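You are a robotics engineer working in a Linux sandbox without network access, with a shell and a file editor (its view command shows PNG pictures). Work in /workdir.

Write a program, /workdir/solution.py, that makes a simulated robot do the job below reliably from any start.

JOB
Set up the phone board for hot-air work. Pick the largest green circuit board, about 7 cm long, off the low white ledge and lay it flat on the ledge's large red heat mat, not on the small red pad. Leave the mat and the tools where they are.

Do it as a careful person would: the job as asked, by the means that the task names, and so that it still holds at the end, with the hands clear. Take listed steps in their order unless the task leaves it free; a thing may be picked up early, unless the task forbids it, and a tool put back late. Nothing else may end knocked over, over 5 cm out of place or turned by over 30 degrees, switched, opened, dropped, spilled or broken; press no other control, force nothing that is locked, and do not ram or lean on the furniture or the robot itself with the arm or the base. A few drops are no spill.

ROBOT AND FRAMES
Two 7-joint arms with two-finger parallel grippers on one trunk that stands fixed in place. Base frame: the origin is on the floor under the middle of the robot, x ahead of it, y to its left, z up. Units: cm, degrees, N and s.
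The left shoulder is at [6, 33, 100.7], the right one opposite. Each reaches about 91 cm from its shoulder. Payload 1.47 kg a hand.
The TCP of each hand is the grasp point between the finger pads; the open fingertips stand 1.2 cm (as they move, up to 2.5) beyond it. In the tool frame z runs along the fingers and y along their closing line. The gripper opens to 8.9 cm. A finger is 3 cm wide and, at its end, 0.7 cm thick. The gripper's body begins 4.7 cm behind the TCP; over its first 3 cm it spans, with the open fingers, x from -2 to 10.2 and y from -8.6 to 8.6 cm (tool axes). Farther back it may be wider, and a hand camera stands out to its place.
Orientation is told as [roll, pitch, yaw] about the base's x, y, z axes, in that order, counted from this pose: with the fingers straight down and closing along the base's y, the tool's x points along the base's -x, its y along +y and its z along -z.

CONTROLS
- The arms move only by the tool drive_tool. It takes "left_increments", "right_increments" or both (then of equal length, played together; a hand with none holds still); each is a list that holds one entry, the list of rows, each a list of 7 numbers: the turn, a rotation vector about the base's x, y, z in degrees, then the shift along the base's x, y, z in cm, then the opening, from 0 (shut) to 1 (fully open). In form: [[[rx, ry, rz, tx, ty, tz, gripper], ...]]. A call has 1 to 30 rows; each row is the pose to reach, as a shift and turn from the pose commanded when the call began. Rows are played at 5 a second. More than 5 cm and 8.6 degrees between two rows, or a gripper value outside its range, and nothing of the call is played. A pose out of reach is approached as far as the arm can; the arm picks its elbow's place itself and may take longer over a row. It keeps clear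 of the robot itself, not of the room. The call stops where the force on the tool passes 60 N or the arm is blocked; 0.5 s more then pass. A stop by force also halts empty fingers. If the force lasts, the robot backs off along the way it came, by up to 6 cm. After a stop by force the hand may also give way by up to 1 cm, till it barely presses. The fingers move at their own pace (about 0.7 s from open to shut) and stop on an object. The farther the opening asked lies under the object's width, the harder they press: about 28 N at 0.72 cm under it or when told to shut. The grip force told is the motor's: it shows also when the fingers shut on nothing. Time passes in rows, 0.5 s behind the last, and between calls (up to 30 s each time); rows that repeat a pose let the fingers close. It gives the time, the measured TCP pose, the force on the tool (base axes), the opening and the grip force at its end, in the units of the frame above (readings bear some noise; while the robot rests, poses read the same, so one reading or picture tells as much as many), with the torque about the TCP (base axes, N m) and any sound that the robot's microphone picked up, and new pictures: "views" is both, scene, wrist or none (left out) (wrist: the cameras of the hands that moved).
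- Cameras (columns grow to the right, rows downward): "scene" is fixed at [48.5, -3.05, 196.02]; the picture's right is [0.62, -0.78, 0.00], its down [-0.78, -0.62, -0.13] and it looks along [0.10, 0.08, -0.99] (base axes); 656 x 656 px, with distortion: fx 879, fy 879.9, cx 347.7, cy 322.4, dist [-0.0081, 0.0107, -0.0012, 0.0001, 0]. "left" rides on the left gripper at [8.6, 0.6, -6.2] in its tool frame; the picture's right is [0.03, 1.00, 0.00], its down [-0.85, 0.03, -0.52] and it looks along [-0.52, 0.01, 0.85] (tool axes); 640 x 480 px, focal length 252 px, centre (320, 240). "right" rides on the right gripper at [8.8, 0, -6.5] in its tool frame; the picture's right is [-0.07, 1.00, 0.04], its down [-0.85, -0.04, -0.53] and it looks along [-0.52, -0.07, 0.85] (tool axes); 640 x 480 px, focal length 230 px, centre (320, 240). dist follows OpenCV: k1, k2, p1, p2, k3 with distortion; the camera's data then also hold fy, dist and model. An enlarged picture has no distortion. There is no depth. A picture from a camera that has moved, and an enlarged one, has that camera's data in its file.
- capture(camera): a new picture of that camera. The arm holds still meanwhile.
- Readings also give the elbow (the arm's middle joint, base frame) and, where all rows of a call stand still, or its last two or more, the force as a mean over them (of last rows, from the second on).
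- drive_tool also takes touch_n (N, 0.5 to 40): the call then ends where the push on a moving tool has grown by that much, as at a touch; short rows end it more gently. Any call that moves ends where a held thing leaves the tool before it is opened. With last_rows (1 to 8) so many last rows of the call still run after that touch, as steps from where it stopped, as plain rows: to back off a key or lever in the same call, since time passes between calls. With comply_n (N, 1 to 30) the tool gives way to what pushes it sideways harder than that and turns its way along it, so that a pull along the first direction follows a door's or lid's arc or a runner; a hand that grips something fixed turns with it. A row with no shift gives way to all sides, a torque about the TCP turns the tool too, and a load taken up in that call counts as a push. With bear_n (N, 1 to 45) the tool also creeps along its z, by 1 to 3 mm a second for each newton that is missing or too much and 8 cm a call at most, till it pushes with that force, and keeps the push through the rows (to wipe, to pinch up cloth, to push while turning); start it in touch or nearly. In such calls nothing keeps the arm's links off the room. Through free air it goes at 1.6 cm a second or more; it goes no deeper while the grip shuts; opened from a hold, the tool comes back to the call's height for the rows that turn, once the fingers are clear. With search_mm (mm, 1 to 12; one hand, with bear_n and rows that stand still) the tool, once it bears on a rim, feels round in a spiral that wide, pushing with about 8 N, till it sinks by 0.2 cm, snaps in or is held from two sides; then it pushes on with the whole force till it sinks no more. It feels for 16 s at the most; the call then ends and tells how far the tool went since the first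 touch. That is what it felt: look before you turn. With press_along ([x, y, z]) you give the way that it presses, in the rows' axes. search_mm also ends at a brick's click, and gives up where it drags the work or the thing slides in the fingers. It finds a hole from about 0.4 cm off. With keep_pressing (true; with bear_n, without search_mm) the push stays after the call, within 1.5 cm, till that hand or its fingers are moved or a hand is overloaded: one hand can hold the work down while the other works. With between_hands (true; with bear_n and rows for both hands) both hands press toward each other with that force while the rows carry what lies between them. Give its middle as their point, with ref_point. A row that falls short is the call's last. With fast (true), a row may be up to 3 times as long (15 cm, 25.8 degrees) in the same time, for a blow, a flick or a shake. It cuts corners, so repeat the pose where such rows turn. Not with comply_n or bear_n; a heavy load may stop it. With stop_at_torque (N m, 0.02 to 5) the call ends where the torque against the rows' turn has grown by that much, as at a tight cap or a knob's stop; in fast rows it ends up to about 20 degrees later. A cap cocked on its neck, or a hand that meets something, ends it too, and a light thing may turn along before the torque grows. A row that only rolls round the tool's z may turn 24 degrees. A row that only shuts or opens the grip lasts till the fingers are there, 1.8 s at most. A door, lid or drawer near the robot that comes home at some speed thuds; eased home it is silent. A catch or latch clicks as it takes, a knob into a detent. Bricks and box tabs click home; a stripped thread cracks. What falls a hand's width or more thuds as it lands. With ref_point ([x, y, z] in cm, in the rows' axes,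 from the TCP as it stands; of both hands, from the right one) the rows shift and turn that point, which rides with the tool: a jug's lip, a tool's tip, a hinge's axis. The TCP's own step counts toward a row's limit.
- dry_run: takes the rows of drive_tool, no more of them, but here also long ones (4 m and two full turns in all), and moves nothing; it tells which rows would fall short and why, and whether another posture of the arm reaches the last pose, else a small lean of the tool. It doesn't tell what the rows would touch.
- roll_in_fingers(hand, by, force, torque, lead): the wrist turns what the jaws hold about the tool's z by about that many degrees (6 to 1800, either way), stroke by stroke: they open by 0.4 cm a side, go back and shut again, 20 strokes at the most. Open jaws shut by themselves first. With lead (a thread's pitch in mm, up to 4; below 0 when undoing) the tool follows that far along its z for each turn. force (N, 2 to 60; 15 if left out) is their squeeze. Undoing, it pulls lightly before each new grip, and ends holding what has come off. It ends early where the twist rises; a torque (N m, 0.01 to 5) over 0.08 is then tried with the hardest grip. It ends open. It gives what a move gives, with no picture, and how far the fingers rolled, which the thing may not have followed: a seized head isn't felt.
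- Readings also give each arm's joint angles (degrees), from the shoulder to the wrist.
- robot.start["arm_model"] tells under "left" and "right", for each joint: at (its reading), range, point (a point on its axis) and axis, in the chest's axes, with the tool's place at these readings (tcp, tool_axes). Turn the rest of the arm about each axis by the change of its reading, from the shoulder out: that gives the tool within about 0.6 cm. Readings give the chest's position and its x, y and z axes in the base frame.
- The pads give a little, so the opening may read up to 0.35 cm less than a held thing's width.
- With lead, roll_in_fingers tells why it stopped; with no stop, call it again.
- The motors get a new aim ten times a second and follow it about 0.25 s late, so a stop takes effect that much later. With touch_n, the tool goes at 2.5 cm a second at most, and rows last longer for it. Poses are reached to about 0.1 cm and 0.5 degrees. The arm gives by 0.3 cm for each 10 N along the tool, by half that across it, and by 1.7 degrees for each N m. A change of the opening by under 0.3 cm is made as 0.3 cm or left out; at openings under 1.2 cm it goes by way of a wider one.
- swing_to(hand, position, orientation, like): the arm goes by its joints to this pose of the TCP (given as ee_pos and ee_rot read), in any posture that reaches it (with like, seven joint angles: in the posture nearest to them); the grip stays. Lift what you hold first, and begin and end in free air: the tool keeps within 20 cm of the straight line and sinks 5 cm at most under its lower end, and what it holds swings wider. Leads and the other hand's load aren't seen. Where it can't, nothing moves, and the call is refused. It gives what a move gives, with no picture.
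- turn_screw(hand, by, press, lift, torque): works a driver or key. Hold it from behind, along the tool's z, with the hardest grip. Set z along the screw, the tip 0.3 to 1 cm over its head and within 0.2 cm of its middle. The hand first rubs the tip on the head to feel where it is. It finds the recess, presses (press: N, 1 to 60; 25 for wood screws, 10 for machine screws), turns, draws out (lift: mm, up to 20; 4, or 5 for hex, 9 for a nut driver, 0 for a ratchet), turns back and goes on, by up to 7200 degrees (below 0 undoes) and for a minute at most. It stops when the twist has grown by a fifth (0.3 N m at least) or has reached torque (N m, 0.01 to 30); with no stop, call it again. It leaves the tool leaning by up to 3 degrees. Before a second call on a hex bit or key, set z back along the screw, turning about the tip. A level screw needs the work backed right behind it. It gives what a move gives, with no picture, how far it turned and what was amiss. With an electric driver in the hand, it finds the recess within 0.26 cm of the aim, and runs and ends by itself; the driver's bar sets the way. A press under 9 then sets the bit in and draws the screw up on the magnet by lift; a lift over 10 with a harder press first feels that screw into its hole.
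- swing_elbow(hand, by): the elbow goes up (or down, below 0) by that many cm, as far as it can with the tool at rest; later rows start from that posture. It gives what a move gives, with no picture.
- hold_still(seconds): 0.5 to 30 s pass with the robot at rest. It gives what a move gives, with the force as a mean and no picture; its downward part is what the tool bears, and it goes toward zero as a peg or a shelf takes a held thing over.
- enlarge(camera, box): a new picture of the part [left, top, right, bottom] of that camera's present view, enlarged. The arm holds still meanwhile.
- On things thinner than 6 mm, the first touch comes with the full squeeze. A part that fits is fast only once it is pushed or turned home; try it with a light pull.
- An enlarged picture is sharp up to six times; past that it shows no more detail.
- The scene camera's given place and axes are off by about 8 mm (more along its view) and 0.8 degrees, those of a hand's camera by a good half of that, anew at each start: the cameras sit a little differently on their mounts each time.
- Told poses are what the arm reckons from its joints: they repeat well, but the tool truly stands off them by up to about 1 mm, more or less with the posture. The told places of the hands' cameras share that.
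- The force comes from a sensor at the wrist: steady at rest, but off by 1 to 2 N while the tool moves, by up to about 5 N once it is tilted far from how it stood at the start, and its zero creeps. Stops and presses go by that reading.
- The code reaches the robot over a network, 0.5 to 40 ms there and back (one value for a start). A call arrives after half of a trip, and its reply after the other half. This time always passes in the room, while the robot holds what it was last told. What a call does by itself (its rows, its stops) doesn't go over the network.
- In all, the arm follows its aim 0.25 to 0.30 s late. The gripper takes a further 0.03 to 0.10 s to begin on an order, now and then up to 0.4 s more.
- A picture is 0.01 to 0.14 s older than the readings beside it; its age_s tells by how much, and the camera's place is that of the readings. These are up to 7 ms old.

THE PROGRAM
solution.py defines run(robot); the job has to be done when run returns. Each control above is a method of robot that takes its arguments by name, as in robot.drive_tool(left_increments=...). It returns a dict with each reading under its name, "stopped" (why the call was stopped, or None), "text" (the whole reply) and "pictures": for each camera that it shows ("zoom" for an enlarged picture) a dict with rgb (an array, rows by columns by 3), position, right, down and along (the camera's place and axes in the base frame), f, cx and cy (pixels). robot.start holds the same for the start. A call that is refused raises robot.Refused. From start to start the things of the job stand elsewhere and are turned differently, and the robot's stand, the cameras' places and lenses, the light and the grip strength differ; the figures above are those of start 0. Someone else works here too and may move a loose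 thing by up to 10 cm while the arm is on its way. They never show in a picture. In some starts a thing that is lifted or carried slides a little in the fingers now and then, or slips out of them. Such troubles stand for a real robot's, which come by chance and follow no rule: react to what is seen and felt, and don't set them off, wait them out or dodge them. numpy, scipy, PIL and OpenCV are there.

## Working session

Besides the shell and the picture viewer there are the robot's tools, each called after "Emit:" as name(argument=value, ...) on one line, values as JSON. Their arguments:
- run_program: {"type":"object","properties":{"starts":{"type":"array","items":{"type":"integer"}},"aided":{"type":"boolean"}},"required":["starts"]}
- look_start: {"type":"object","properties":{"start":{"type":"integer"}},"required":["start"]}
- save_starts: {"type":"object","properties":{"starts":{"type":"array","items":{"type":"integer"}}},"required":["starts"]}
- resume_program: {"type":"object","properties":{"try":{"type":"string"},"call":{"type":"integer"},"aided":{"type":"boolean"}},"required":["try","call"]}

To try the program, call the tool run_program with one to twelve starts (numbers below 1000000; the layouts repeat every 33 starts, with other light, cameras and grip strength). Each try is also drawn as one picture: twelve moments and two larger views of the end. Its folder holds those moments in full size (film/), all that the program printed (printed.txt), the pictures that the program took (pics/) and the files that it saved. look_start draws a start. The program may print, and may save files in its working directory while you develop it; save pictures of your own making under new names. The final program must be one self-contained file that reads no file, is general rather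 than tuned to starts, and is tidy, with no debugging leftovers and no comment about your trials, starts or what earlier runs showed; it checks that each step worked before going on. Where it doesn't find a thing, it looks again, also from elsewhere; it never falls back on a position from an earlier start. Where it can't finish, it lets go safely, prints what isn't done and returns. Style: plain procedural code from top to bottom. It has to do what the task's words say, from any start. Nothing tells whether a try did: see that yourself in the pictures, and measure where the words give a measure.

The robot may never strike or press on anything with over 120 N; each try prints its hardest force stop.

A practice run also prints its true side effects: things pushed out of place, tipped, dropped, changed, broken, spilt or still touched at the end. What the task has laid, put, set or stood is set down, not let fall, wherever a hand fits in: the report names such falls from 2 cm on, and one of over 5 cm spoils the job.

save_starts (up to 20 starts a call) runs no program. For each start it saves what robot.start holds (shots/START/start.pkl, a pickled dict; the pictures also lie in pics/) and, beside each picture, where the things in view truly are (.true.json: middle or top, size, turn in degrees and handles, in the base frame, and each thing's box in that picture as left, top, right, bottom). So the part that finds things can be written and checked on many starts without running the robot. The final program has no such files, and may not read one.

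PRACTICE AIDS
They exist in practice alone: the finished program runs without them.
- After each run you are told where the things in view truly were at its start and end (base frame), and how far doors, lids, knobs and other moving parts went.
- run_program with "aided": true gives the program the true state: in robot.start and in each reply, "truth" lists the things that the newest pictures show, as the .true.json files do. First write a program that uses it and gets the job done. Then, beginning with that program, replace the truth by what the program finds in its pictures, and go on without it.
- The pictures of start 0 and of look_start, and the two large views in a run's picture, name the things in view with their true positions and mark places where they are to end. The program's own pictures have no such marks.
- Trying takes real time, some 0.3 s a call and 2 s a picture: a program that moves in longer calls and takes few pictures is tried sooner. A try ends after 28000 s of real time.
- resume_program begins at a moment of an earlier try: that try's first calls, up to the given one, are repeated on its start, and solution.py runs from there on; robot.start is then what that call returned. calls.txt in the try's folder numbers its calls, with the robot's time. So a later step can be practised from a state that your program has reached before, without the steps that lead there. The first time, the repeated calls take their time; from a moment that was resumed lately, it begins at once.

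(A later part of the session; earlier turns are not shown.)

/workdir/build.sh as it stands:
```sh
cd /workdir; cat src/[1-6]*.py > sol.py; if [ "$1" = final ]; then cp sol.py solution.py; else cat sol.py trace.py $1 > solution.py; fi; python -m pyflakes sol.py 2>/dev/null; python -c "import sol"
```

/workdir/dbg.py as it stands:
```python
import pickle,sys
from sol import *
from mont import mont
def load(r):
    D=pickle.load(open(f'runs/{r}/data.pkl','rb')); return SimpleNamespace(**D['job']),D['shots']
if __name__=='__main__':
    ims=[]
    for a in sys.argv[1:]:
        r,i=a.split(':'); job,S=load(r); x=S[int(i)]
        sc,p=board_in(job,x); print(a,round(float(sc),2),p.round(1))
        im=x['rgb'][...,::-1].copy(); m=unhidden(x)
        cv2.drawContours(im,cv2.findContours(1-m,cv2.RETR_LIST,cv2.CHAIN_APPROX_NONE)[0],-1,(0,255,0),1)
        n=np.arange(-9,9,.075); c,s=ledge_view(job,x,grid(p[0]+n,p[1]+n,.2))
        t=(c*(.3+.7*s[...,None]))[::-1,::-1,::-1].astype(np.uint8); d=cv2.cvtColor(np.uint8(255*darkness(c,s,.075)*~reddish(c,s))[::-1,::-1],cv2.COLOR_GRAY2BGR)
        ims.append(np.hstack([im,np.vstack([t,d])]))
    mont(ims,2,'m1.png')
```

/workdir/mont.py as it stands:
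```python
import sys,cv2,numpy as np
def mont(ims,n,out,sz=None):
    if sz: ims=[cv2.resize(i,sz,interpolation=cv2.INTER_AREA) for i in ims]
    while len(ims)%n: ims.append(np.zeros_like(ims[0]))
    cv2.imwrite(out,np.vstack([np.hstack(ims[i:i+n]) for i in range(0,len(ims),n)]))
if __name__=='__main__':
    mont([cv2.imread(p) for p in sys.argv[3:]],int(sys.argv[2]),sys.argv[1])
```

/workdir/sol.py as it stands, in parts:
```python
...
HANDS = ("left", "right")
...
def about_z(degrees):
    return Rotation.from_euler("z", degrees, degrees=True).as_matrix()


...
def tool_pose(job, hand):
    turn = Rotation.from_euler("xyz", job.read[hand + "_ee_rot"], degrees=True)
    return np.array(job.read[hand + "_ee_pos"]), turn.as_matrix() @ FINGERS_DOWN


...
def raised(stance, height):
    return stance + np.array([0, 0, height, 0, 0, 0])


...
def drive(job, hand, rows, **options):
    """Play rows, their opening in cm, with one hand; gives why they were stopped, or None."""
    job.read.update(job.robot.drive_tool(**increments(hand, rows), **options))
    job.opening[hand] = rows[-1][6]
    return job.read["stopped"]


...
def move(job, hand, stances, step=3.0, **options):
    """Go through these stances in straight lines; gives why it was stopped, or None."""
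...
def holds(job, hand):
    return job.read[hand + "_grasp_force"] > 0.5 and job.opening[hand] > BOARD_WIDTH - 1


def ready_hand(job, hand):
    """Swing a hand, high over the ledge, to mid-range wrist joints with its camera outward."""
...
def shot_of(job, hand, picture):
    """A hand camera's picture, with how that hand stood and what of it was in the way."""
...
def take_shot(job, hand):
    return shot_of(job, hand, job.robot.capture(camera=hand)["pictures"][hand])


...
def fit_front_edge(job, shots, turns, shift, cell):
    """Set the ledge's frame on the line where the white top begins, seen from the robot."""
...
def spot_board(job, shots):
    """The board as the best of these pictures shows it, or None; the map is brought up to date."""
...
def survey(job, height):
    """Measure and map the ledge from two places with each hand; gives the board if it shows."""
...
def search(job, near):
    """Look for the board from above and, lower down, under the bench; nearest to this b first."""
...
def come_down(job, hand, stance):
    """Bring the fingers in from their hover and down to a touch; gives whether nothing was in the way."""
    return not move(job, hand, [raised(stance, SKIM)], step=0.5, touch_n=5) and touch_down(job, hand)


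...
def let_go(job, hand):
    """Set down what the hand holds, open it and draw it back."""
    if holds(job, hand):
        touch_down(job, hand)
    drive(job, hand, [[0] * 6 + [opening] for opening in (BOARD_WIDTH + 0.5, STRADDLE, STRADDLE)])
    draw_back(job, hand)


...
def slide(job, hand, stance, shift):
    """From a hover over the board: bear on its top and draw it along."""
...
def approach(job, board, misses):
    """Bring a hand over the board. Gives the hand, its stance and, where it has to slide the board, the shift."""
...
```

```bash
cd /workdir && for s in 3 7 8 19; do echo == $s; grep -v ' drive ' runs/012_start$s/log.txt | cut -c1-130 | head -40; done
```

```text
== 3
 19.6 survey 26 -> [14.3, -31.5, -124.5] z 72.90 turn -5.5 ends [-49.25  33.  ] bench 16.6
 19.6 slide_shift [14.3, -31.5, -124.5] -> [-4.3, -0.8, 0.0] 
 35.1 approach [14.3, -31.5, -124.5] 0 -> (left [13.8, -31.6, 0.2, -15.0, 55.0, 0.0] [-4.3, -0.8, 0.0]) 
 35.1 board_in  -> (0.78 [14.3, -31.5, -124.5]) shot 4
 47.4 board_in  -> (0.79 [10.1, -32.3, -124.5]) shot 5
 58.1 approach [10.1, -32.3, -124.5] 0 -> (right [10.1, -32.3, 0.0, 55.5, 28.0, 0.0] None) 
 58.1 board_in  -> (0.89 [10.1, -32.1, -124.5]) shot 6
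 66.6 pinch right -> True 
 75.6 carry right [2][6.0, -29.2, 1.5, -90.0, 28.0, 0.0] -> True f 5.6
 81.0 board_in  -> (0.92 [5.9, -29.2, 90.0]) shot 7
 90.1 approach [5.9, -29.2, 90.0] 0 -> (left [5.9, -29.2, 0.0, -90.0, 28.0, 0.0] None) 
 90.1 board_in  -> (0.91 [5.9, -29.1, 90.0]) shot 8
106.4 pinch left -> False 
110.5 board_in  -> (0.91 [5.6, -29.2, 90.0]) shot 9
112.4 approach [5.6, -29.2, 90.0] 1 -> (left [5.6, -29.2, 0.0, -90.0, 32.0, 0.0] None) 
112.4 board_in  -> (0.90 [5.6, -29.1, 90.0]) shot 10
120.7 pinch left -> True 
128.9 carry left [4][11.0, 15.8, 2.8, 0.0, 32.0, 0.0] -> True f 5.1
128.9 lies_on_mat [11.0, 15.8, 0.0] -> True 
135.8 board_in  -> (0.76 [11.0, 15.7, 178.5]) shot 12
135.8 lies_on_mat [11.0, 15.7, 178.5] -> True 
139.3 board_in  -> (0.62 [11.1, 15.7, 178.5]) shot 13
139.3 lies_on_mat [11.1, 15.7, 178.5] -> True 
== 7
 24.2 survey 26 -> [13.1, -30.4, -166.5] z 73.50 turn 40.2 ends [-35.25  47.  ] bench 16.2
 39.3 approach [13.1, -30.4, -166.5] 0 -> (left [12.1, -30.6, 0.0, 13.5, 36.0, 0.0] None) 
 39.3 board_in  -> (0.88 [13.1, -30.4, -166.5]) shot 4
 39.3 can_follow left [6][9.0, 39.8, 0.0, -30.0, 36.0, 0.0] -> False 
 39.3 can_follow left [6][10.0, 35.8, 0.0, -50.0, 36.0, 0.0] -> False 
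 39.3 can_follow left [6][9.0, 38.8, 0.0, -40.0, 36.0, 0.0] -> False 
 39.3 can_follow left [6][9.0, 39.8, 0.0, -20.0, 36.0, 0.0] -> False 
 48.1 pinch left -> True 
 61.0 carry left [4][9.0, 39.8, 2.8, 10.0, 36.0, 0.0] -> True f 5.6
 64.5 carry left [2][7.0, 40.8, 2.8, -30.0, 36.0, 0.0] -> True f 5.1
 71.6 board_in  -> (0.83 [7.9, 40.2, 150.0]) shot 6
 71.6 lies_on_mat [7.9, 40.2, 150.0] -> True 
 74.9 board_in  -> (0.72 [7.8, 40.1, 150.0]) shot 7
 74.9 lies_on_mat [7.8, 40.1, 150.0] -> True 
== 8
 18.8 survey 26 -> [13.1, -27.2, -105.0] z 72.30 turn 0.5 ends [-42.5   39.25] bench 16.2
 18.8 slide_shift [13.1, -27.2, -105.0] -> [-6.1, -0.3, 0.0] 
 33.3 approach [13.1, -27.2, -105.0] 0 -> (left [13.1, -27.2, 0.2, -15.0, 55.0, 0.0] [-6.1, -0.3, 0.0]) 
 33.3 board_in  -> (0.67 [13.0, -27.3, -103.5]) shot 4
 47.3 board_in  -> (0.68 [7.0, -27.7, -103.5]) shot 5
 57.2 approach [7.0, -27.7, -103.5] 0 -> (right [7.0, -27.7, 0.0, -103.5, 28.0, 0.0] None) 
 57.2 board_in  -> (0.81 [7.2, -27.9, -103.5]) shot 6
 66.1 pinch right -> True 
 71.0 carry right [2][7.0, -22.5, 1.5, -40.0, 28.0, 0.0] -> True f 4.9
 77.0 board_in  -> (0.89 [7.0, -22.5, -40.5]) shot 7
 86.1 approach [7.0, -22.5, -40.5] 0 -> (left [7.0, -22.5, 0.0, -40.5, 28.0, 0.0] None) 
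 86.1 board_in  -> (0.87 [6.9, -22.4, -40.5]) shot 8
117.8 pinch left -> False 
122.5 board_in  -> (0.86 [7.3, -21.8, -40.5]) shot 9
124.5 approach [7.3, -21.8, -40.5] 1 -> (left [7.3, -21.8, 0.0, -40.5, 32.0, 0.0] None) 
124.5 board_in  -> (0.85 [7.3, -21.8, -40.5]) shot 10
136.8 pinch left -> False 
141.4 board_in  -> (0.84 [7.6, -21.2, -40.5]) shot 11
143.8 approach [7.6, -21.2, -40.5] 2 -> (left [7.6, -21.2, 0.0, -40.5, 24.0, 0.0] None) 
143.8 board_in  -> (0.88 [7.7, -21.2, -40.5]) shot 12
158.5 pinch left -> True 
166.8 carry left [4][9.0, 24.5, 2.8, -50.0, 24.0, 0.0] -> True f 6.6
166.8 lies_on_mat [9.0, 24.5, -50.0] -> True 
174.0 board_in  -> (0.81 [9.0, 24.6, -48.0]) shot 14
174.0 lies_on_mat [9.0, 24.6, -48.0] -> True 
178.0 board_in  -> (0.59 [8.9, 24.7, -48.0]) shot 15
178.0 lies_on_mat [8.9, 24.7, -48.0] -> True 
== 19
 19.2 survey 26 -> [6.2, -22.7, -168.0] z 72.40 turn -5.0 ends [-39.25  42.5 ] bench 16.3
 27.1 approach [6.2, -22.7, -168.0] 0 -> (right [6.2, -22.7, 0.0, 12.0, 28.0, 0.0] None) 
 27.1 board_in  -> (0.84 [6.2, -22.7, -168.0]) shot 4
 56.8 pinch right -> False 
 61.6 board_in  -> (0.84 [6.5, -23.1, -169.5]) shot 5
 63.9 approach [6.5, -23.1, -169.5] 1 -> (right [6.5, -23.1, 0.0, 10.5, 32.0, 0.0] None) 
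 63.9 board_in  -> (0.83 [6.5, -23.0, -169.5]) shot 6
 89.2 pinch right -> False 
 93.8 board_in  -> (0.85 [6.7, -23.6, -169.5]) shot 7
 96.6 approach [6.7, -23.6, -169.5] 2 -> (right [6.7, -23.6, 0.0, 10.5, 24.0, 0.0] None) 
 96.6 board_in  -> (0.86 [6.7, -23.5, -169.5]) shot 8
105.6 pinch right -> False 
110.2 board_in  -> (0.86 [6.6, -23.5, -168.0]) shot 9
110.2 slide_shift [6.6, -23.5, -168.0] -> [1.4, -1.8, 0.0] 
121.4 approach [6.6, -23.5, -168.0] 3 -> (left [6.6, -23.5, 0.2, -30.0, 45.0, 0.0] [1.4, -1.8, 0.0]) 
121.4 board_in  -> (0.61 [6.5, -23.5, -168.0]) shot 10
132.4 board_in  -> (0.64 [7.8, -25.2, -168.0]) shot 11
143.1 approach [7.8, -25.2, -168.0] 0 -> (right [7.8, -25.2, 0.0, 12.0, 28.0, 0.0] None) 
143.1 board_in  -> (0.88 [7.9, -25.3, -168.0]) shot 12
157.8 pinch right -> False 
162.4 board_in  -> (0.87 [8.0, -25.2, -168.0]) shot 13
164.7 approach [8.0, -25.2, -168.0] 1 -> (right [8.0, -25.2, 0.0, 12.0, 32.0, 0.0] None) 
164.7 board_in  -> (0.87 [7.9, -25.2, -168.0]) shot 14
174.0 pinch right -> True 
178.1 carry right [4][7.0, -11.2, 1.5, 0.0, 32.0, 0.0] -> False f 0.0
181.5 board_in  -> (0.84 [8.0, -25.2, -168.0]) shot 15
185.1 approach [8.0, -25.2, -168.0] 2 -> (right [8.0, -25.2, 0.0, 12.0, 24.0, 0.0] None) 
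185.1 board_in  -> (0.88 [8.0, -25.4, -166.5]) shot 16
197.3 pinch right -> True 
201.7 carry right [4][7.0, -11.2, 1.5, 0.0, 24.0, 0.0] -> False f 0.1
205.0 board_in  -> (0.83 [6.5, -13.7, -180.0]) shot 17
214.8 approach [6.5, -13.7, -180.0] 0 -> (left [6.5, -13.7, 0.0, 0.0, 28.0, 0.0] None) 
214.8 board_in  -> (0.80 [6.5, -13.7, -178.5]) shot 18
226.9 pinch left -> True 
234.7 carry left [4][9.0, 26.8, 2.8, 0.0, 28.0, 0.0] -> True f 6.1
234.7 lies_on_mat [9.0, 26.8, 0.0] -> True 
242.3 board_in  -> (0.44 [9.0, 26.8, -180.0]) shot 20
249.5 board_in  -> (0.21 [7.4, -2.9, 36.0]) shot 21
249.5 can_follow right [3][16.2, -43.1, 20.0, -10.0, 10.0, 0.0] -> False 
258.6 board_in  -> (0.47 [10.4, 22.7, 67.5]) shot 22
```

```bash
cd /workdir && cat > pl.py <<'E'
import re,sys
for f in sys.argv[1:]:
    print(f); o=[]
    for l in open(f+'/log.txt'):
        m=re.search(r'drive (\w+) -> (.*) w ([\d.]+)/([\d.]+) f ([\d.]+) at \[.*, (.*)\] F',l)
        if m and 3<float(m[3])<4.5: o.append('%s/%s:%.0f@%s%s'%(m[3],m[4],float(m[5]),m[6][-3:],'' if m[2]=='None' else '!'))
        if 'approach' in l: o=[]; ln=re.search(r'\((\w+) \[(.*?)\]',l); ln=ln[1][0]+ln[2].split(',')[4]
        if ' pinch ' in l: print(' ',ln,*o,l.split()[-1]); o=[]
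        if ' carry ' in l and 'False' in l: print('    lost',*o)
E
python pl.py runs/012_start{3,8,19}; python dbg.py 012_start19:20 012_start19:21 012_start19:22 012_start19:6
```

```text
runs/012_start3
  r 28.0 4.22/4.15:6@.22 True
  l 28.0 4.22/4.28:1@.21 4.18/4.20:0@.22 4.14/4.63:0@.17! 4.10/4.00:6@.24 False
  l 32.0 4.22/4.15:6@.22 True
runs/012_start8
  r 28.0 4.22/4.12:4@.04 True
  l 28.0 4.22/4.25:0@.06 4.18/4.19:1@.03 4.14/4.16:0@.03 4.13/4.12:1@.02 4.12/4.09:0@.02 4.11/4.16:1@.03 4.10/4.16:1@.04 4.09/4.12:1@.04 4.08/4.09:1@.03 False
  l 32.0 4.22/4.32:1@.08 4.18/3.96:4@.04 False
  l 24.0 4.22/4.25:1@.07 4.18/4.19:0@.06 4.14/4.12:8@.05 True
runs/012_start19
  r 28.0 4.22/4.21:0@.01 4.18/4.21:1@0.0 4.14/4.21:1@.01! 4.10/4.12:0@.04! 4.09/4.12:0@.04 4.08/4.09:1@.06 4.07/4.09:1@.04 4.06/4.03:1@.05 False
  r 32.0 4.22/4.23:1@0.0 4.18/4.21:1@.01! 4.14/4.15:0@.01! 4.13/4.15:1@.01 4.12/4.21:2@.01! 4.08/3.92:6@.07 False
  r 24.0 4.22/4.03:7@.05! False
  r 28.0 4.22/4.23:1@0.0 4.18/4.21:0@.01 4.14/4.00:8@.01 False
  r 32.0 4.22/4.21:6@.02 True
    lost
  r 24.0 4.22/4.21:0@.01 4.18/4.12:7@.03 True
    lost
  l 28.0 4.22/4.29:0@0.0 4.18/4.15:6@.02 True
012_start19:20 0.44 [   9.    26.8 -180. ]
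012_start19:21 0.21 [ 7.4 -2.9 36. ]
012_start19:22 0.47 [10.4 22.7 67.5]
012_start19:6 0.83 [   6.5  -23.  -169.5]
```

View /workdir/m1.png

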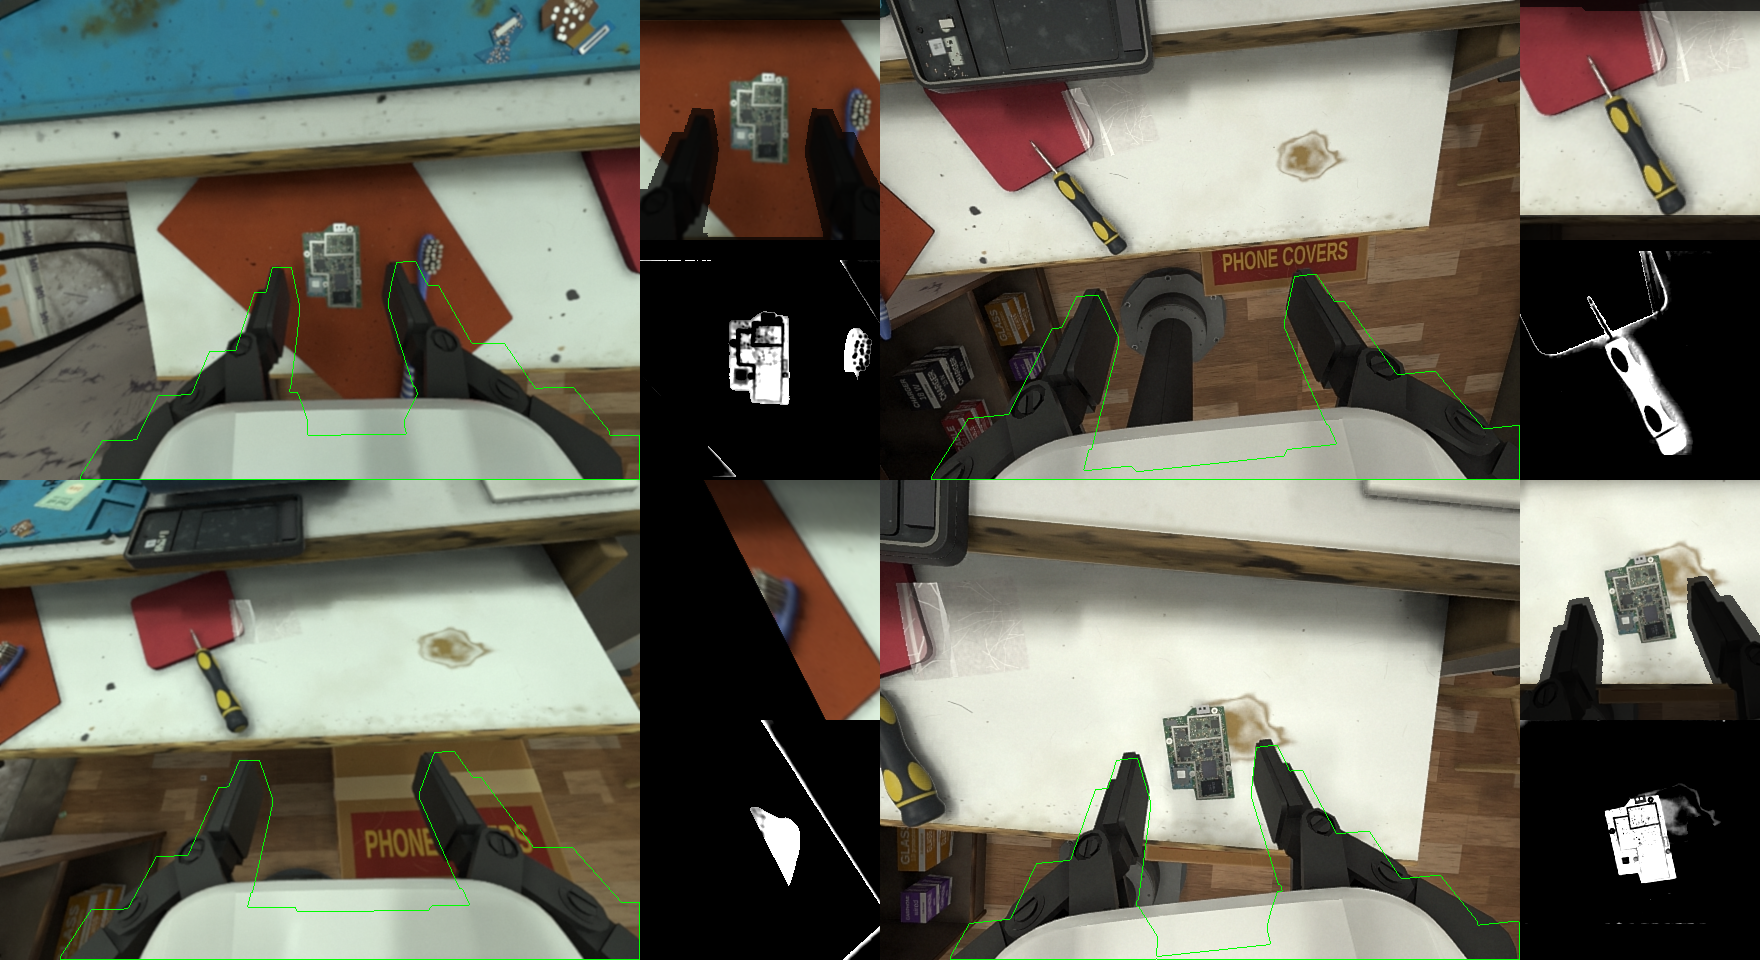

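```bash
cd /workdir && cat > exp2.py <<'E'

def lay_board_on_mat(job):
    pictures = job.robot.start["pictures"]
    job.first_shots = {hand: shot_of(job, hand, pictures[hand]) for hand in HANDS}
    fit_front_edge(job, [pictures["scene"], *job.first_shots.values()], np.arange(-70.0, 71, 2), 30, 0.5)
    for hand in HANDS: ready_hand(job, hand)
    board = survey(job, 26); f=open('exp.txt','w')
    for i in range(15):
        bear=(4,9,16)[i%3]
        for k in range(5):
            if board is None: board=search(job,-15)
            hand, stance, shift = approach(job, board, 0)
            if shift is not None: slide(job,hand,stance,shift)
            aimed_at, board = board, spot_board(job, [take_shot(job, hand)])
            if board is not None and np.linalg.norm((board-aimed_at)[:2])<.5: break
        come_down(job,hand,stance); out=[hand[0],'bear %2d'%bear]
        ax=about_z(job.turn+stance[3])[:,0]
        drive(job,hand,[[0]*6+[5.3]]*5,bear_n=bear,press_along=[0,0,-1])
        out+=['arm %.1f roll %.2f'%(100*np.dot(job.read[hand+'_moment'],ax)/job.read[hand+'_force'][2],np.degrees(tool_pose(job,hand)[1][2,1]))]
        grip=4.22
        for k in range(6):
            q=drive(job,hand,[[0]*6+[w] for w in [grip+.7]*3+[grip+.35]*3+[grip]*4],bear_n=bear,press_along=[0,0,-1])
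            w,g=job.read[hand+'_gripper_width'],job.read[hand+'_grasp_force']
            out+=['%.2f/%.2f:%.0f%s'%(grip,w,g,'!' if q else '')]
            if w<4.0 or not q and g>3.5 and w<4.18: break
            grip-=.05 if w>4.17 else .01
        move(job,hand,[raised(stance,1.2)],step=.4); out+=['lift %.2f:%.0f'%(job.read[hand+'_gripper_width'],job.read[hand+'_grasp_force'])]
        for k in range(2):
            if holds(job,hand):
                move(job,hand,[raised(stance,1.2)+[0,d,0,0,0,0] for d in (-4,0,-4,0,-4,0)],step=2); out+=['%.0f'%job.read[hand+'_grasp_force']]
        out+=['OK' if holds(job,hand) else 'FAIL']
        let_go(job,hand); board=spot_board(job,[take_shot(job,hand)]); del _S[6:]
        print(*out,file=f,flush=True)
E
sh build.sh exp2.py
```

```text
(no output)
```

Emit:
run_program(starts=[19], aided=true)

```text
start 19: the program ran to its end; ended at 425 s after 229 calls; force stops 0; side effects: none; picture: runs/013_start19/film.png
truly, at the start (base frame, cm): donor board middle [57.5, -27.9, 72.5], turned -172.0 degrees; worn heat mat top [62.9, 21.2, 72.6], turned -154.0 degrees; old toothbrush middle [57.4, 15.7, 73.3], turned 169.0 degrees; blue port board middle [75.3, 12.5, 78.2], turned -38.0 degrees; SIM reader flex cable middle [75.8, 9.4, 78.3], turned 38.0 degrees; precision screwdriver middle [59.5, -7.9, 73.3], turned -155.0 degrees; warmer dial middle [74.4, -18.8, 83.0], turned to 0.0 degrees (shut 0.0, open 270.0); camera bracket middle [83.3, 22.2, 78.4], turned -78.0 degrees; buzzer module middle [81.4, 32.9, 78.4], turned -79.0 degrees; warmer power switch middle [75.3, -14.3, 83.1], turned to -0.0 degrees (shut 0.0, open 24.0); clear wrapper film middle [66.3, -12.9, 72.6], its own corners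 [[62.7, -9.9, 73.1], [63.7, -16.8, 72.4], [69.8, -15.9, 72.4], [68.9, -9.1, 73.1]], 100% lying open; opened phone middle [71.4, -10.4, 78.3], turned -94.0 degrees; light sensor board middle [85.3, 19.7, 78.2], turned -64.0 degrees; display label card middle [82.1, 6.5, 78.2], turned -26.0 degrees; UV curing lamp middle [75.4, -42.0, 82.3], turned -94.0 degrees; used paper wipe middle [86.4, 25.5, 78.3], its own corners [[84.1, 28.4, 78.2], [85.8, 21.8, 78.2], [88.7, 22.5, 78.2], [87.1, 29.2, 78.2]], 100% lying open
truly, at the end (base frame, cm): donor board middle [55.7, -30.4, 72.5], turned -173.0 degrees; worn heat mat top [62.9, 21.2, 72.6], turned -154.0 degrees; old toothbrush middle [57.4, 15.7, 73.3], turned 169.0 degrees; clear wrapper film middle [66.3, -12.9, 72.6], its own corners [[62.7, -9.9, 73.1], [63.7, -16.8, 72.4], [69.8, -15.9, 72.4], [68.9, -9.1, 73.1]], 100% lying open; precision screwdriver middle [59.5, -7.9, 73.3], turned -155.0 degrees; warmer dial middle [74.4, -18.8, 83.0], turned to 0.0 degrees (shut 0.0, open 270.0); blue port board middle [75.3, 12.5, 78.2], turned -38.0 degrees; opened phone middle [71.4, -10.4, 78.3], turned -94.0 degrees; warmer power switch middle [75.3, -14.3, 83.1], turned to -0.0 degrees (shut 0.0, open 24.0); SIM reader flex cable middle [75.8, 9.4, 78.3], turned 38.0 degrees; camera bracket middle [83.3, 22.2, 78.4], turned -78.0 degrees; red laminating pad middle [67.6, -4.0, 72.7], turned -73.0 degrees; light sensor board middle [85.3, 19.7, 78.2], turned -64.0 degrees; display label card middle [82.1, 6.5, 78.2], turned -26.0 degrees; black SIM tray middle [85.2, 9.6, 78.2], turned -7.0 degrees; blue SIM tray middle [87.5, 12.3, 78.2], turned -17.0 degrees
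truly, parts that move: warmer dial turns from 0 (shut) to 270 (open) degrees: 0 at the start, 0 to 0 on the way, 0 at the end; warmer power switch turns from 0 (shut) to 24 (open) degrees: -0 at the start, -0 to -0 on the way, -0 at the end
The board lies flat on the large red mat.
```

```bash
cd /workdir && sort -s -k3,3n runs/013_start19/exp.txt
```

```text
r bear  4 arm 5.5 roll 0.00 4.22/4.23:0 4.17/4.21:0 4.12/4.15:1 4.11/4.09:0! 4.10/4.15:1 4.09/4.09:0 lift 4.03:0 FAIL
r bear  4 arm 7.9 roll 0.00 4.22/4.12:6 lift 4.32:0 FAIL
r bear  4 arm 5.4 roll -0.00 4.22/4.21:0 4.17/4.21:0 4.12/4.21:1! 4.07/3.92:7 lift 4.09:0 FAIL
r bear  4 arm 2.4 roll 0.00 4.22/4.21:1 4.17/4.12:0 4.16/4.15:1 4.15/4.12:0 4.14/4.21:0 4.09/4.09:1 lift 4.03:0 FAIL
r bear  4 arm 8.2 roll 0.00 4.22/4.12:7 lift 4.32:0 FAIL
r bear  9 arm 3.3 roll -0.00 4.22/4.15:7 lift 4.12:5 5 6 OK
r bear  9 arm 2.6 roll 0.09 4.22/4.15:6 lift 4.12:5 5 5 OK
r bear  9 arm 1.3 roll 0.00 4.22/4.15:10 lift 4.09:7 0 FAIL
r bear  9 arm 3.1 roll 0.00 4.22/4.87:0! 4.17/4.12:6! 4.16/4.12:6 lift 4.12:6 6 6 OK
r bear  9 arm 3.8 roll 0.18 4.22/4.15:5! 4.21/4.15:5 lift 4.15:5 5 5 OK
r bear 16 arm 0.8 roll 0.00 4.22/4.87:0! 4.17/4.32:0! 4.12/4.12:13 lift 4.21:1 0 FAIL
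r bear 16 arm 8.8 roll 0.00 4.22/4.55:0! 4.17/4.15:6 lift 4.15:5 5 5 OK
r bear 16 arm 31.7 roll 0.00 4.22/4.15:6! 4.21/4.12:8! 4.20/4.21:6 4.15/4.15:5 lift 4.15:5 5 0 FAIL
r bear 16 arm 0.9 roll -0.09 4.22/4.87:0! 4.17/5.19:7 4.12/4.41:2 4.07/4.47:3 4.02/4.44:3 3.97/3.83:2 lift 4.00:0 FAIL
r bear 16 arm 0.3 roll -0.00 4.22/4.93:0! 4.17/4.12:6 lift 4.12:6 6 6 OK
```

```bash
cd /workdir && python - <<'E'
s=open('exp2.py').read()
s=s.replace("bear=(4,9,16)[i%3]","bear,lev=((5,1),(8,1),(8,0),(11,0))[i%4]").replace("range(15)","range(16)")
s=s.replace("        come_down(job,hand,stance); out=[hand[0],'bear %2d'%bear]","        m0=np.array(job.read[hand+'_moment']); come_down(job,hand,stance); out=[hand[0],'bear %2d.%d'%(bear,lev)]")
i=s.index("        drive(job,hand,[[0]*6+[5.3]]*5"); j=s.index("        grip=4.22")
s=s[:i]+'''        t=0
        for k in range(4 if lev else 1):
            drive(job,hand,[[*(ax*t),0,0,0,5.3]]*5,bear_n=bear,press_along=[0,0,-1])
            m=np.dot(job.read[hand+'_moment']-m0,ax); t=np.clip(4*m,-.6,.6)
            out+=['[%.2f %.2f]'%(m,np.degrees(tool_pose(job,hand)[1][2,1]))]
'''+s[j:]
open('exp2.py','w').write(s)
E
sh build.sh exp2.py
```

```text
(no output)
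```

Emit:
run_program(starts=[19,16], aided=true)

```text
start 19: the program ran to its end; ended at 428 s after 245 calls; force stops 0; side effects: none; picture: runs/014_start19/film.png
truly, at the start (base frame, cm): donor board middle [57.5, -27.9, 72.5], turned -172.0 degrees; worn heat mat top [62.9, 21.2, 72.6], turned -154.0 degrees; old toothbrush middle [57.4, 15.7, 73.3], turned 169.0 degrees; blue port board middle [75.3, 12.5, 78.2], turned -38.0 degrees; SIM reader flex cable middle [75.8, 9.4, 78.3], turned 38.0 degrees; precision screwdriver middle [59.5, -7.9, 73.3], turned -155.0 degrees; warmer dial middle [74.4, -18.8, 83.0], turned to 0.0 degrees (shut 0.0, open 270.0); camera bracket middle [83.3, 22.2, 78.4], turned -78.0 degrees; buzzer module middle [81.4, 32.9, 78.4], turned -79.0 degrees; warmer power switch middle [75.3, -14.3, 83.1], turned to -0.0 degrees (shut 0.0, open 24.0); clear wrapper film middle [66.3, -12.9, 72.6], its own corners [[62.7, -9.9, 73.1], [63.7, -16.8, 72.4], [69.8, -15.9, 72.4], [68.9, -9.1, 73.1]], 100% lying open; opened phone middle [71.4, -10.4, 78.3], turned -94.0 degrees; light sensor board middle [85.3, 19.7, 78.2], turned -64.0 degrees; display label card middle [82.1, 6.5, 78.2], turned -26.0 degrees; UV curing lamp middle [75.4, -42.0, 82.3], turned -94.0 degrees; used paper wipe middle [86.4, 25.5, 78.3], its own corners [[84.1, 28.4, 78.2], [85.8, 21.8, 78.2], [88.7, 22.5, 78.2], [87.1, 29.2, 78.2]], 100% lying open
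truly, at the end (base frame, cm): donor board middle [56.4, -28.5, 72.5], turned -172.0 degrees; worn heat mat top [62.9, 21.2, 72.6], turned -154.0 degrees; old toothbrush middle [57.4, 15.7, 73.3], turned 169.0 degrees; clear wrapper film middle [66.3, -12.9, 72.6], its own corners [[62.7, -9.9, 73.1], [63.7, -16.8, 72.4], [69.8, -15.9, 72.4], [68.9, -9.1, 73.1]], 100% lying open; precision screwdriver middle [59.5, -7.9, 73.3], turned -155.0 degrees; warmer dial middle [74.4, -18.8, 83.0], turned to 0.0 degrees (shut 0.0, open 270.0); opened phone middle [71.4, -10.4, 78.3], turned -94.0 degrees; blue port board middle [75.3, 12.5, 78.2], turned -38.0 degrees; warmer power switch middle [75.3, -14.3, 83.1], turned to -0.0 degrees (shut 0.0, open 24.0); SIM reader flex cable middle [75.8, 9.4, 78.3], turned 38.0 degrees; red laminating pad middle [67.6, -4.0, 72.7], turned -73.0 degrees; camera bracket middle [83.3, 22.2, 78.4], turned -78.0 degrees; light sensor board middle [85.3, 19.7, 78.2], turned -64.0 degrees; display label card middle [82.1, 6.5, 78.2], turned -26.0 degrees; black SIM tray middle [85.2, 9.6, 78.2], turned -7.0 degrees; screen warmer middle [86.7, -14.5, 83.2], turned -94.0 degrees
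truly, parts that move: warmer dial turns from 0 (shut) to 270 (open) degrees: 0 at the start, 0 to 0 on the way, 0 at the end; warmer power switch turns from 0 (shut) to 24 (open) degrees: -0 at the start, -0 to -0 on the way, -0 at the end
The board lies flat on the large red mat.

start 16: the program ran to its end; ended at 531 s after 282 calls; force stops 0; side effects: none; picture: runs/014_start16/film.png
truly, at the start (base frame, cm): donor board middle [66.5, -6.6, 72.9], turned 11.0 degrees; worn heat mat top [66.6, 29.0, 73.0], turned -86.0 degrees; precision screwdriver middle [66.5, 3.8, 73.6], turned -145.0 degrees; clear wrapper film middle [74.1, 0.0, 73.0], its own corners [[70.1, 2.3, 73.5], [72.2, -4.3, 72.8], [78.1, -2.3, 72.8], [76.0, 4.2, 73.5]], 100% lying open; opened phone middle [78.6, 3.4, 78.7], turned -84.0 degrees; warmer dial middle [83.2, -4.3, 83.3], turned to 0.0 degrees (shut 0.0, open 270.0); old toothbrush middle [69.7, 21.9, 73.7], turned -123.0 degrees; warmer power switch middle [83.3, 0.2, 83.4], turned to -0.0 degrees (shut 0.0, open 24.0); red laminating pad middle [73.8, 9.2, 73.0], turned -63.0 degrees; blue port board middle [78.4, 26.6, 78.6], turned -28.0 degrees; SIM reader flex cable middle [79.7, 23.6, 78.6], turned 46.0 degrees; camera bracket middle [84.5, 37.6, 78.8], turned -68.0 degrees; buzzer module middle [80.8, 47.8, 78.8], turned -69.0 degrees; UV curing lamp middle [88.3, -27.0, 82.6], turned -84.0 degrees; display label card middle [86.2, 21.9, 78.6], turned -16.0 degrees
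truly, at the end (base frame, cm): donor board middle [64.6, -7.0, 72.9], turned 6.0 degrees; worn heat mat top [66.6, 29.0, 73.0], turned -86.0 degrees; precision screwdriver middle [66.5, 3.8, 73.6], turned -145.0 degrees; clear wrapper film middle [74.1, 0.0, 73.0], its own corners [[70.1, 2.3, 73.5], [72.2, -4.3, 72.8], [78.1, -2.3, 72.8], [76.0, 4.2, 73.5]], 100% lying open; opened phone middle [78.6, 3.4, 78.7], turned -84.0 degrees; red laminating pad middle [73.8, 9.2, 73.0], turned -63.0 degrees; warmer dial middle [83.2, -4.3, 83.3], turned to 0.0 degrees (shut 0.0, open 270.0); warmer power switch middle [83.3, 0.2, 83.4], turned to -0.0 degrees (shut 0.0, open 24.0); old toothbrush middle [69.7, 21.9, 73.7], turned -123.0 degrees; charger power switch middle [95.1, -12.1, 80.1], turned to -0.0 degrees (shut 0.0, open 24.0); screen warmer middle [94.5, 2.1, 83.5], turned -84.0 degrees; UV curing lamp middle [88.3, -27.0, 82.6], turned -84.0 degrees; SIM reader flex cable middle [79.7, 23.6, 78.6], turned 46.0 degrees; display label card middle [86.2, 21.9, 78.6], turned -16.0 degrees; blue port board middle [78.4, 26.6, 78.6], turned -28.0 degrees; cell charger middle [100.9, -13.1, 80.2], turned -84.0 degrees
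truly, parts that move: warmer dial turns from 0 (shut) to 270 (open) degrees: 0 at the start, 0 to 0 on the way, 0 at the end; warmer power switch turns from 0 (shut) to 24 (open) degrees: -0 at the start, -0 to -0 on the way, -0 at the end; charger power switch turns from 0 (shut) to 24 (open) degrees: -0 at the start, -0 to -0 on the way, -0 at the end
The board lies flat on the large red mat.
```

```bash
cd /workdir && for s in 19 16; do sort -s -k3,3n runs/014_start$s/exp.txt; echo; done
```

```text
r bear  5.1 [0.03 -0.00] [0.02 -0.00] [0.01 -0.00] [-0.15 -0.09] 4.22/4.23:0! 4.17/4.09:8 lift 4.29:0 FAIL
r bear  5.1 [-0.03 0.09] [-0.01 0.00] [-0.03 0.09] [-0.03 0.09] 4.22/4.12:7 lift 4.32:0 FAIL
r bear  5.1 [0.04 -0.00] [0.04 -0.00] [0.04 -0.00] [-0.18 -0.35] 4.22/4.23:2 4.17/4.12:7 lift 4.21:0 FAIL
r bear  5.1 [0.15 0.00] [-0.05 -0.09] [-0.05 -0.09] [-0.02 -0.18] 4.22/4.12:7 lift 4.32:0 FAIL
r bear  8.0 [0.05 -0.09] 4.22/4.23:0 4.17/4.12:7 lift 4.12:6 7 6 OK
r bear  8.0 [0.10 -0.09] 4.22/4.15:6 lift 4.12:6 6 6 OK
r bear  8.0 [-0.03 0.18] 4.22/4.00:7! 4.21/4.23:2 4.16/4.15:1 4.15/4.15:0 4.14/4.23:1 4.09/4.12:1 lift 4.09:0 FAIL
r bear  8.0 [0.06 0.18] 4.22/3.92:9 lift 4.21:0 FAIL
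r bear  8.1 [0.11 0.00] [0.02 -0.00] [0.02 -0.00] [-0.08 -0.27] 4.22/4.55:0! 4.17/4.21:3! 4.12/4.21:2 4.07/4.21:4! 4.02/4.00:0! 4.01/4.09:1 lift 4.03:0 FAIL
r bear  8.1 [0.00 -0.09] [0.04 -0.09] [-0.03 -0.35] [-0.02 -0.35] 4.22/4.15:7 lift 4.32:0 FAIL
r bear  8.1 [-0.01 0.09] [-0.04 0.09] [-0.03 0.09] [-0.02 0.09] 4.22/4.15:6! 4.21/4.15:6 lift 4.15:5 5 5 OK
r bear  8.1 [0.03 0.35] [0.06 0.09] [-0.03 -0.09] [-0.04 -0.18] 4.22/4.21:0! 4.17/3.65:3! lift 4.21:0 FAIL
r bear 11.0 [-0.01 -0.09] 4.22/4.55:1! 4.17/4.35:0! 4.12/4.09:0! 4.11/4.23:3 4.06/4.15:2 4.05/4.12:2 lift 4.03:0 FAIL
r bear 11.0 [0.01 0.09] 4.22/4.21:0! 4.17/3.92:8! lift 4.15:0 FAIL
r bear 11.0 [0.04 0.09] 4.22/4.55:0! 4.17/4.09:18 lift 4.15:0 FAIL
r bear 11.0 [0.00 -0.00] 4.22/4.15:12 lift 4.23:0 FAIL

l bear  5.1 [0.15 0.00] [0.02 -0.18] [0.03 -0.18] [-0.09 -0.35] 4.22/4.24:0 4.17/4.24:1 4.12/4.20:3 4.07/4.08:0! 4.06/4.08:0 4.05/4.16:2 lift 4.16:2 2 2 OK
l bear  5.1 [0.04 0.00] [0.06 0.00] [-0.11 -0.09] [0.05 -0.00] 4.22/4.16:5 lift 4.12:5 5 6 OK
l bear  5.1 [0.03 -0.09] [0.04 -0.09] [0.04 -0.09] [-0.09 -0.18] 4.22/4.28:0 4.17/4.20:2 4.12/4.12:8 lift 4.12:7 7 8 OK
l bear  5.1 [-0.09 -0.09] [0.02 0.00] [0.01 0.00] [0.01 0.00] 4.22/4.20:1! 4.17/4.20:2 4.12/4.16:2 4.11/4.12:7 lift 4.12:8 7 8 OK
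l bear  8.0 [0.02 -0.09] 4.22/4.20:5 4.17/4.16:6 lift 4.16:6 5 6 OK
l bear  8.0 [0.15 -0.09] 4.22/4.28:1 4.17/4.08:8 lift 4.28:0 FAIL
l bear  8.0 [0.10 -0.09] 4.22/4.56:0! 4.17/4.04:6 lift 4.16:0 FAIL
l bear  8.0 [0.04 0.00] 4.22/4.56:0! 4.17/4.16:5 lift 4.16:4 3 4 OK
l bear  8.1 [0.12 0.18] [-0.03 0.00] [-0.00 0.00] [0.01 0.00] 4.22/4.24:0 4.17/4.12:6 lift 4.12:5 6 6 OK
l bear  8.1 [0.15 -0.18] [0.04 -0.44] [-0.07 -0.53] [0.01 -0.35] 4.22/4.16:5 lift 4.16:4 5 5 OK
l bear  8.1 [-0.05 0.09] [-0.01 0.26] [-0.01 0.26] [-0.02 0.26] 4.22/4.28:2 4.17/4.12:8 lift 4.28:0 FAIL
l bear  8.1 [0.14 -0.09] [-0.02 -0.35] [-0.00 -0.35] [-0.01 -0.35] 4.22/4.16:4 lift 4.16:4 4 4 OK
l bear 11.0 [0.15 -0.18] 4.22/4.52:0! 4.17/4.04:8! 4.16/4.04:8! 4.15/4.60:0! 4.10/4.08:0! 4.09/4.16:3! lift 4.16:3 2 2 OK
l bear 11.0 [0.14 0.00] 4.22/4.20:1! 4.17/4.20:1! 4.12/4.12:5 lift 4.12:5 5 4 OK
l bear 11.0 [0.20 -0.09] 4.22/4.56:0! 4.17/4.16:5 lift 4.16:4 4 4 OK
l bear 11.0 [0.12 0.09] 4.22/4.16:5 lift 4.16:4 4 5 OK
```

```bash
cd /workdir && python - <<'E'
s=open('exp2.py').read()
s=s.replace("((5,1),(8,1),(8,0),(11,0))","((4,1),(7,1),(4,8),(7,8))").replace("range(16)","range(20)")
i=s.index("        t=0\n"); j=s.index("        move(job,hand,[raised(stance,1.2)],step=.4)")
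s=s[:i]+'''        grip=4.28
        for k in range(9):
            q=drive(job,hand,[[0]*6+[w] for w in [5.35]*3*(k==0)+[grip+.7]*3+[grip+.35]*3+[grip]*3],bear_n=bear,press_along=[0,0,-1])
            w,g=job.read[hand+'_gripper_width'],job.read[hand+'_grasp_force']
            out+=['%.2f/%.2f:%.0f%s'%(grip,w,g,'!' if q else '')]
            if w<4.14 or not q and g>3.5: break
            grip-=.025
        job.opening[hand]=w-lev/100
'''+s[j:]
open('exp2.py','w').write(s)
E
sh build.sh exp2.py
```

```text
(no output)
```

Emit:
run_program(starts=[19], aided=true)

```text
start 19: the program ran to its end; ended at 543 s after 280 calls; force stops 0; side effects: none; picture: runs/015_start19/film.png
truly, at the start (base frame, cm): donor board middle [57.5, -27.9, 72.5], turned -172.0 degrees; worn heat mat top [62.9, 21.2, 72.6], turned -154.0 degrees; old toothbrush middle [57.4, 15.7, 73.3], turned 169.0 degrees; blue port board middle [75.3, 12.5, 78.2], turned -38.0 degrees; SIM reader flex cable middle [75.8, 9.4, 78.3], turned 38.0 degrees; precision screwdriver middle [59.5, -7.9, 73.3], turned -155.0 degrees; warmer dial middle [74.4, -18.8, 83.0], turned to 0.0 degrees (shut 0.0, open 270.0); camera bracket middle [83.3, 22.2, 78.4], turned -78.0 degrees; buzzer module middle [81.4, 32.9, 78.4], turned -79.0 degrees; warmer power switch middle [75.3, -14.3, 83.1], turned to -0.0 degrees (shut 0.0, open 24.0); clear wrapper film middle [66.3, -12.9, 72.6], its own corners [[62.7, -9.9, 73.1], [63.7, -16.8, 72.4], [69.8, -15.9, 72.4], [68.9, -9.1, 73.1]], 100% lying open; opened phone middle [71.4, -10.4, 78.3], turned -94.0 degrees; light sensor board middle [85.3, 19.7, 78.2], turned -64.0 degrees; display label card middle [82.1, 6.5, 78.2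], turned -26.0 degrees; UV curing lamp middle [75.4, -42.0, 82.3], turned -94.0 degrees; used paper wipe middle [86.4, 25.5, 78.3], its own corners [[84.1, 28.4, 78.2], [85.8, 21.8, 78.2], [88.7, 22.5, 78.2], [87.1, 29.2, 78.2]], 100% lying open
truly, at the end (base frame, cm): donor board middle [57.7, -28.7, 72.5], turned -171.0 degrees; worn heat mat top [62.9, 21.2, 72.6], turned -154.0 degrees; old toothbrush middle [57.4, 15.7, 73.3], turned 169.0 degrees; clear wrapper film middle [66.3, -12.9, 72.6], its own corners [[62.7, -9.9, 73.1], [63.7, -16.8, 72.4], [69.8, -15.9, 72.4], [68.9, -9.1, 73.1]], 100% lying open; warmer dial middle [74.4, -18.8, 83.0], turned to 0.0 degrees (shut 0.0, open 270.0); precision screwdriver middle [59.5, -7.9, 73.3], turned -155.0 degrees; opened phone middle [71.4, -10.4, 78.3], turned -94.0 degrees; warmer power switch middle [75.3, -14.3, 83.1], turned to -0.0 degrees (shut 0.0, open 24.0); blue port board middle [75.3, 12.5, 78.2], turned -38.0 degrees; UV curing lamp middle [75.4, -42.0, 82.3], turned -94.0 degrees; SIM reader flex cable middle [75.8, 9.4, 78.3], turned 38.0 degrees; red laminating pad middle [67.6, -4.0, 72.7], turned -73.0 degrees; camera bracket middle [83.3, 22.2, 78.4], turned -78.0 degrees; light sensor board middle [85.3, 19.7, 78.2], turned -64.0 degrees; display label card middle [82.1, 6.5, 78.2], turned -26.0 degrees; screen warmer middle [86.7, -14.5, 83.2], turned -94.0 degrees
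truly, parts that move: warmer dial turns from 0 (shut) to 270 (open) degrees: 0 at the start, 0 to 0 on the way, 0 at the end; warmer power switch turns from 0 (shut) to 24 (open) degrees: -0 at the start, -0 to -0 on the way, -0 at the end
The board lies flat on the large red mat.
```

```bash
cd /workdir && for s in 19; do sort -s -k3,3n runs/015_start$s/exp.txt; echo; done
```

```text
r bear  4.1 4.28/4.15:9 lift 4.12:0 FAIL
r bear  4.1 4.28/4.29:0 4.25/4.23:1 4.23/4.12:7 lift 4.15:0 FAIL
r bear  4.1 4.28/4.32:0 4.25/4.15:6 lift 4.09:5 5 5 OK
r bear  4.1 4.28/4.15:6 lift 4.15:5 5 5 OK
r bear  4.1 4.28/4.67:4 lift 4.67:0 FAIL
r bear  4.8 4.28/4.61:0 4.25/4.12:6 lift 4.12:5 4 5 OK
r bear  4.8 4.28/4.41:0 4.25/4.23:0 4.23/4.21:1 4.20/4.21:0 4.18/4.23:0 4.15/4.21:0 4.13/4.21:0 4.10/4.99:0 4.08/4.64:2! lift 4.52:0 FAIL
r bear  4.8 4.28/4.64:0 4.25/4.15:5 lift 4.15:5 6 4 OK
r bear  4.8 4.28/4.35:1 4.25/4.29:0 4.23/4.23:0 4.20/4.12:6 lift 4.12:7 6 7 OK
r bear  4.8 4.28/4.15:12 lift 4.09:0 FAIL
r bear  7.1 4.28/4.15:5 lift 4.15:5 5 5 OK
r bear  7.1 4.28/4.15:6 lift 4.15:5 5 5 OK
r bear  7.1 4.28/4.32:2 4.25/4.15:6 lift 4.15:5 4 5 OK
r bear  7.1 4.28/5.37:0! 4.25/4.15:6 lift 4.15:6 5 6 OK
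r bear  7.1 4.28/4.15:5 lift 4.15:4 4 4 OK
r bear  7.8 4.28/4.12:6! lift 4.03:0 FAIL
r bear  7.8 4.28/4.64:0! 4.25/4.23:1 4.23/4.35:2 4.20/4.12:8 lift 4.09:0 FAIL
r bear  7.8 4.28/4.29:1 4.25/4.29:1 4.23/4.29:1 4.20/4.29:1 4.18/4.21:1 4.15/4.21:2 4.13/4.21:0 4.10/4.21:1 4.08/4.09:1 lift 4.03:0 FAIL
r bear  7.8 4.28/4.64:0! 4.25/4.15:6 lift 4.12:5 5 5 OK
r bear  7.8 4.28/4.15:5 lift 4.15:5 5 5 OK
```

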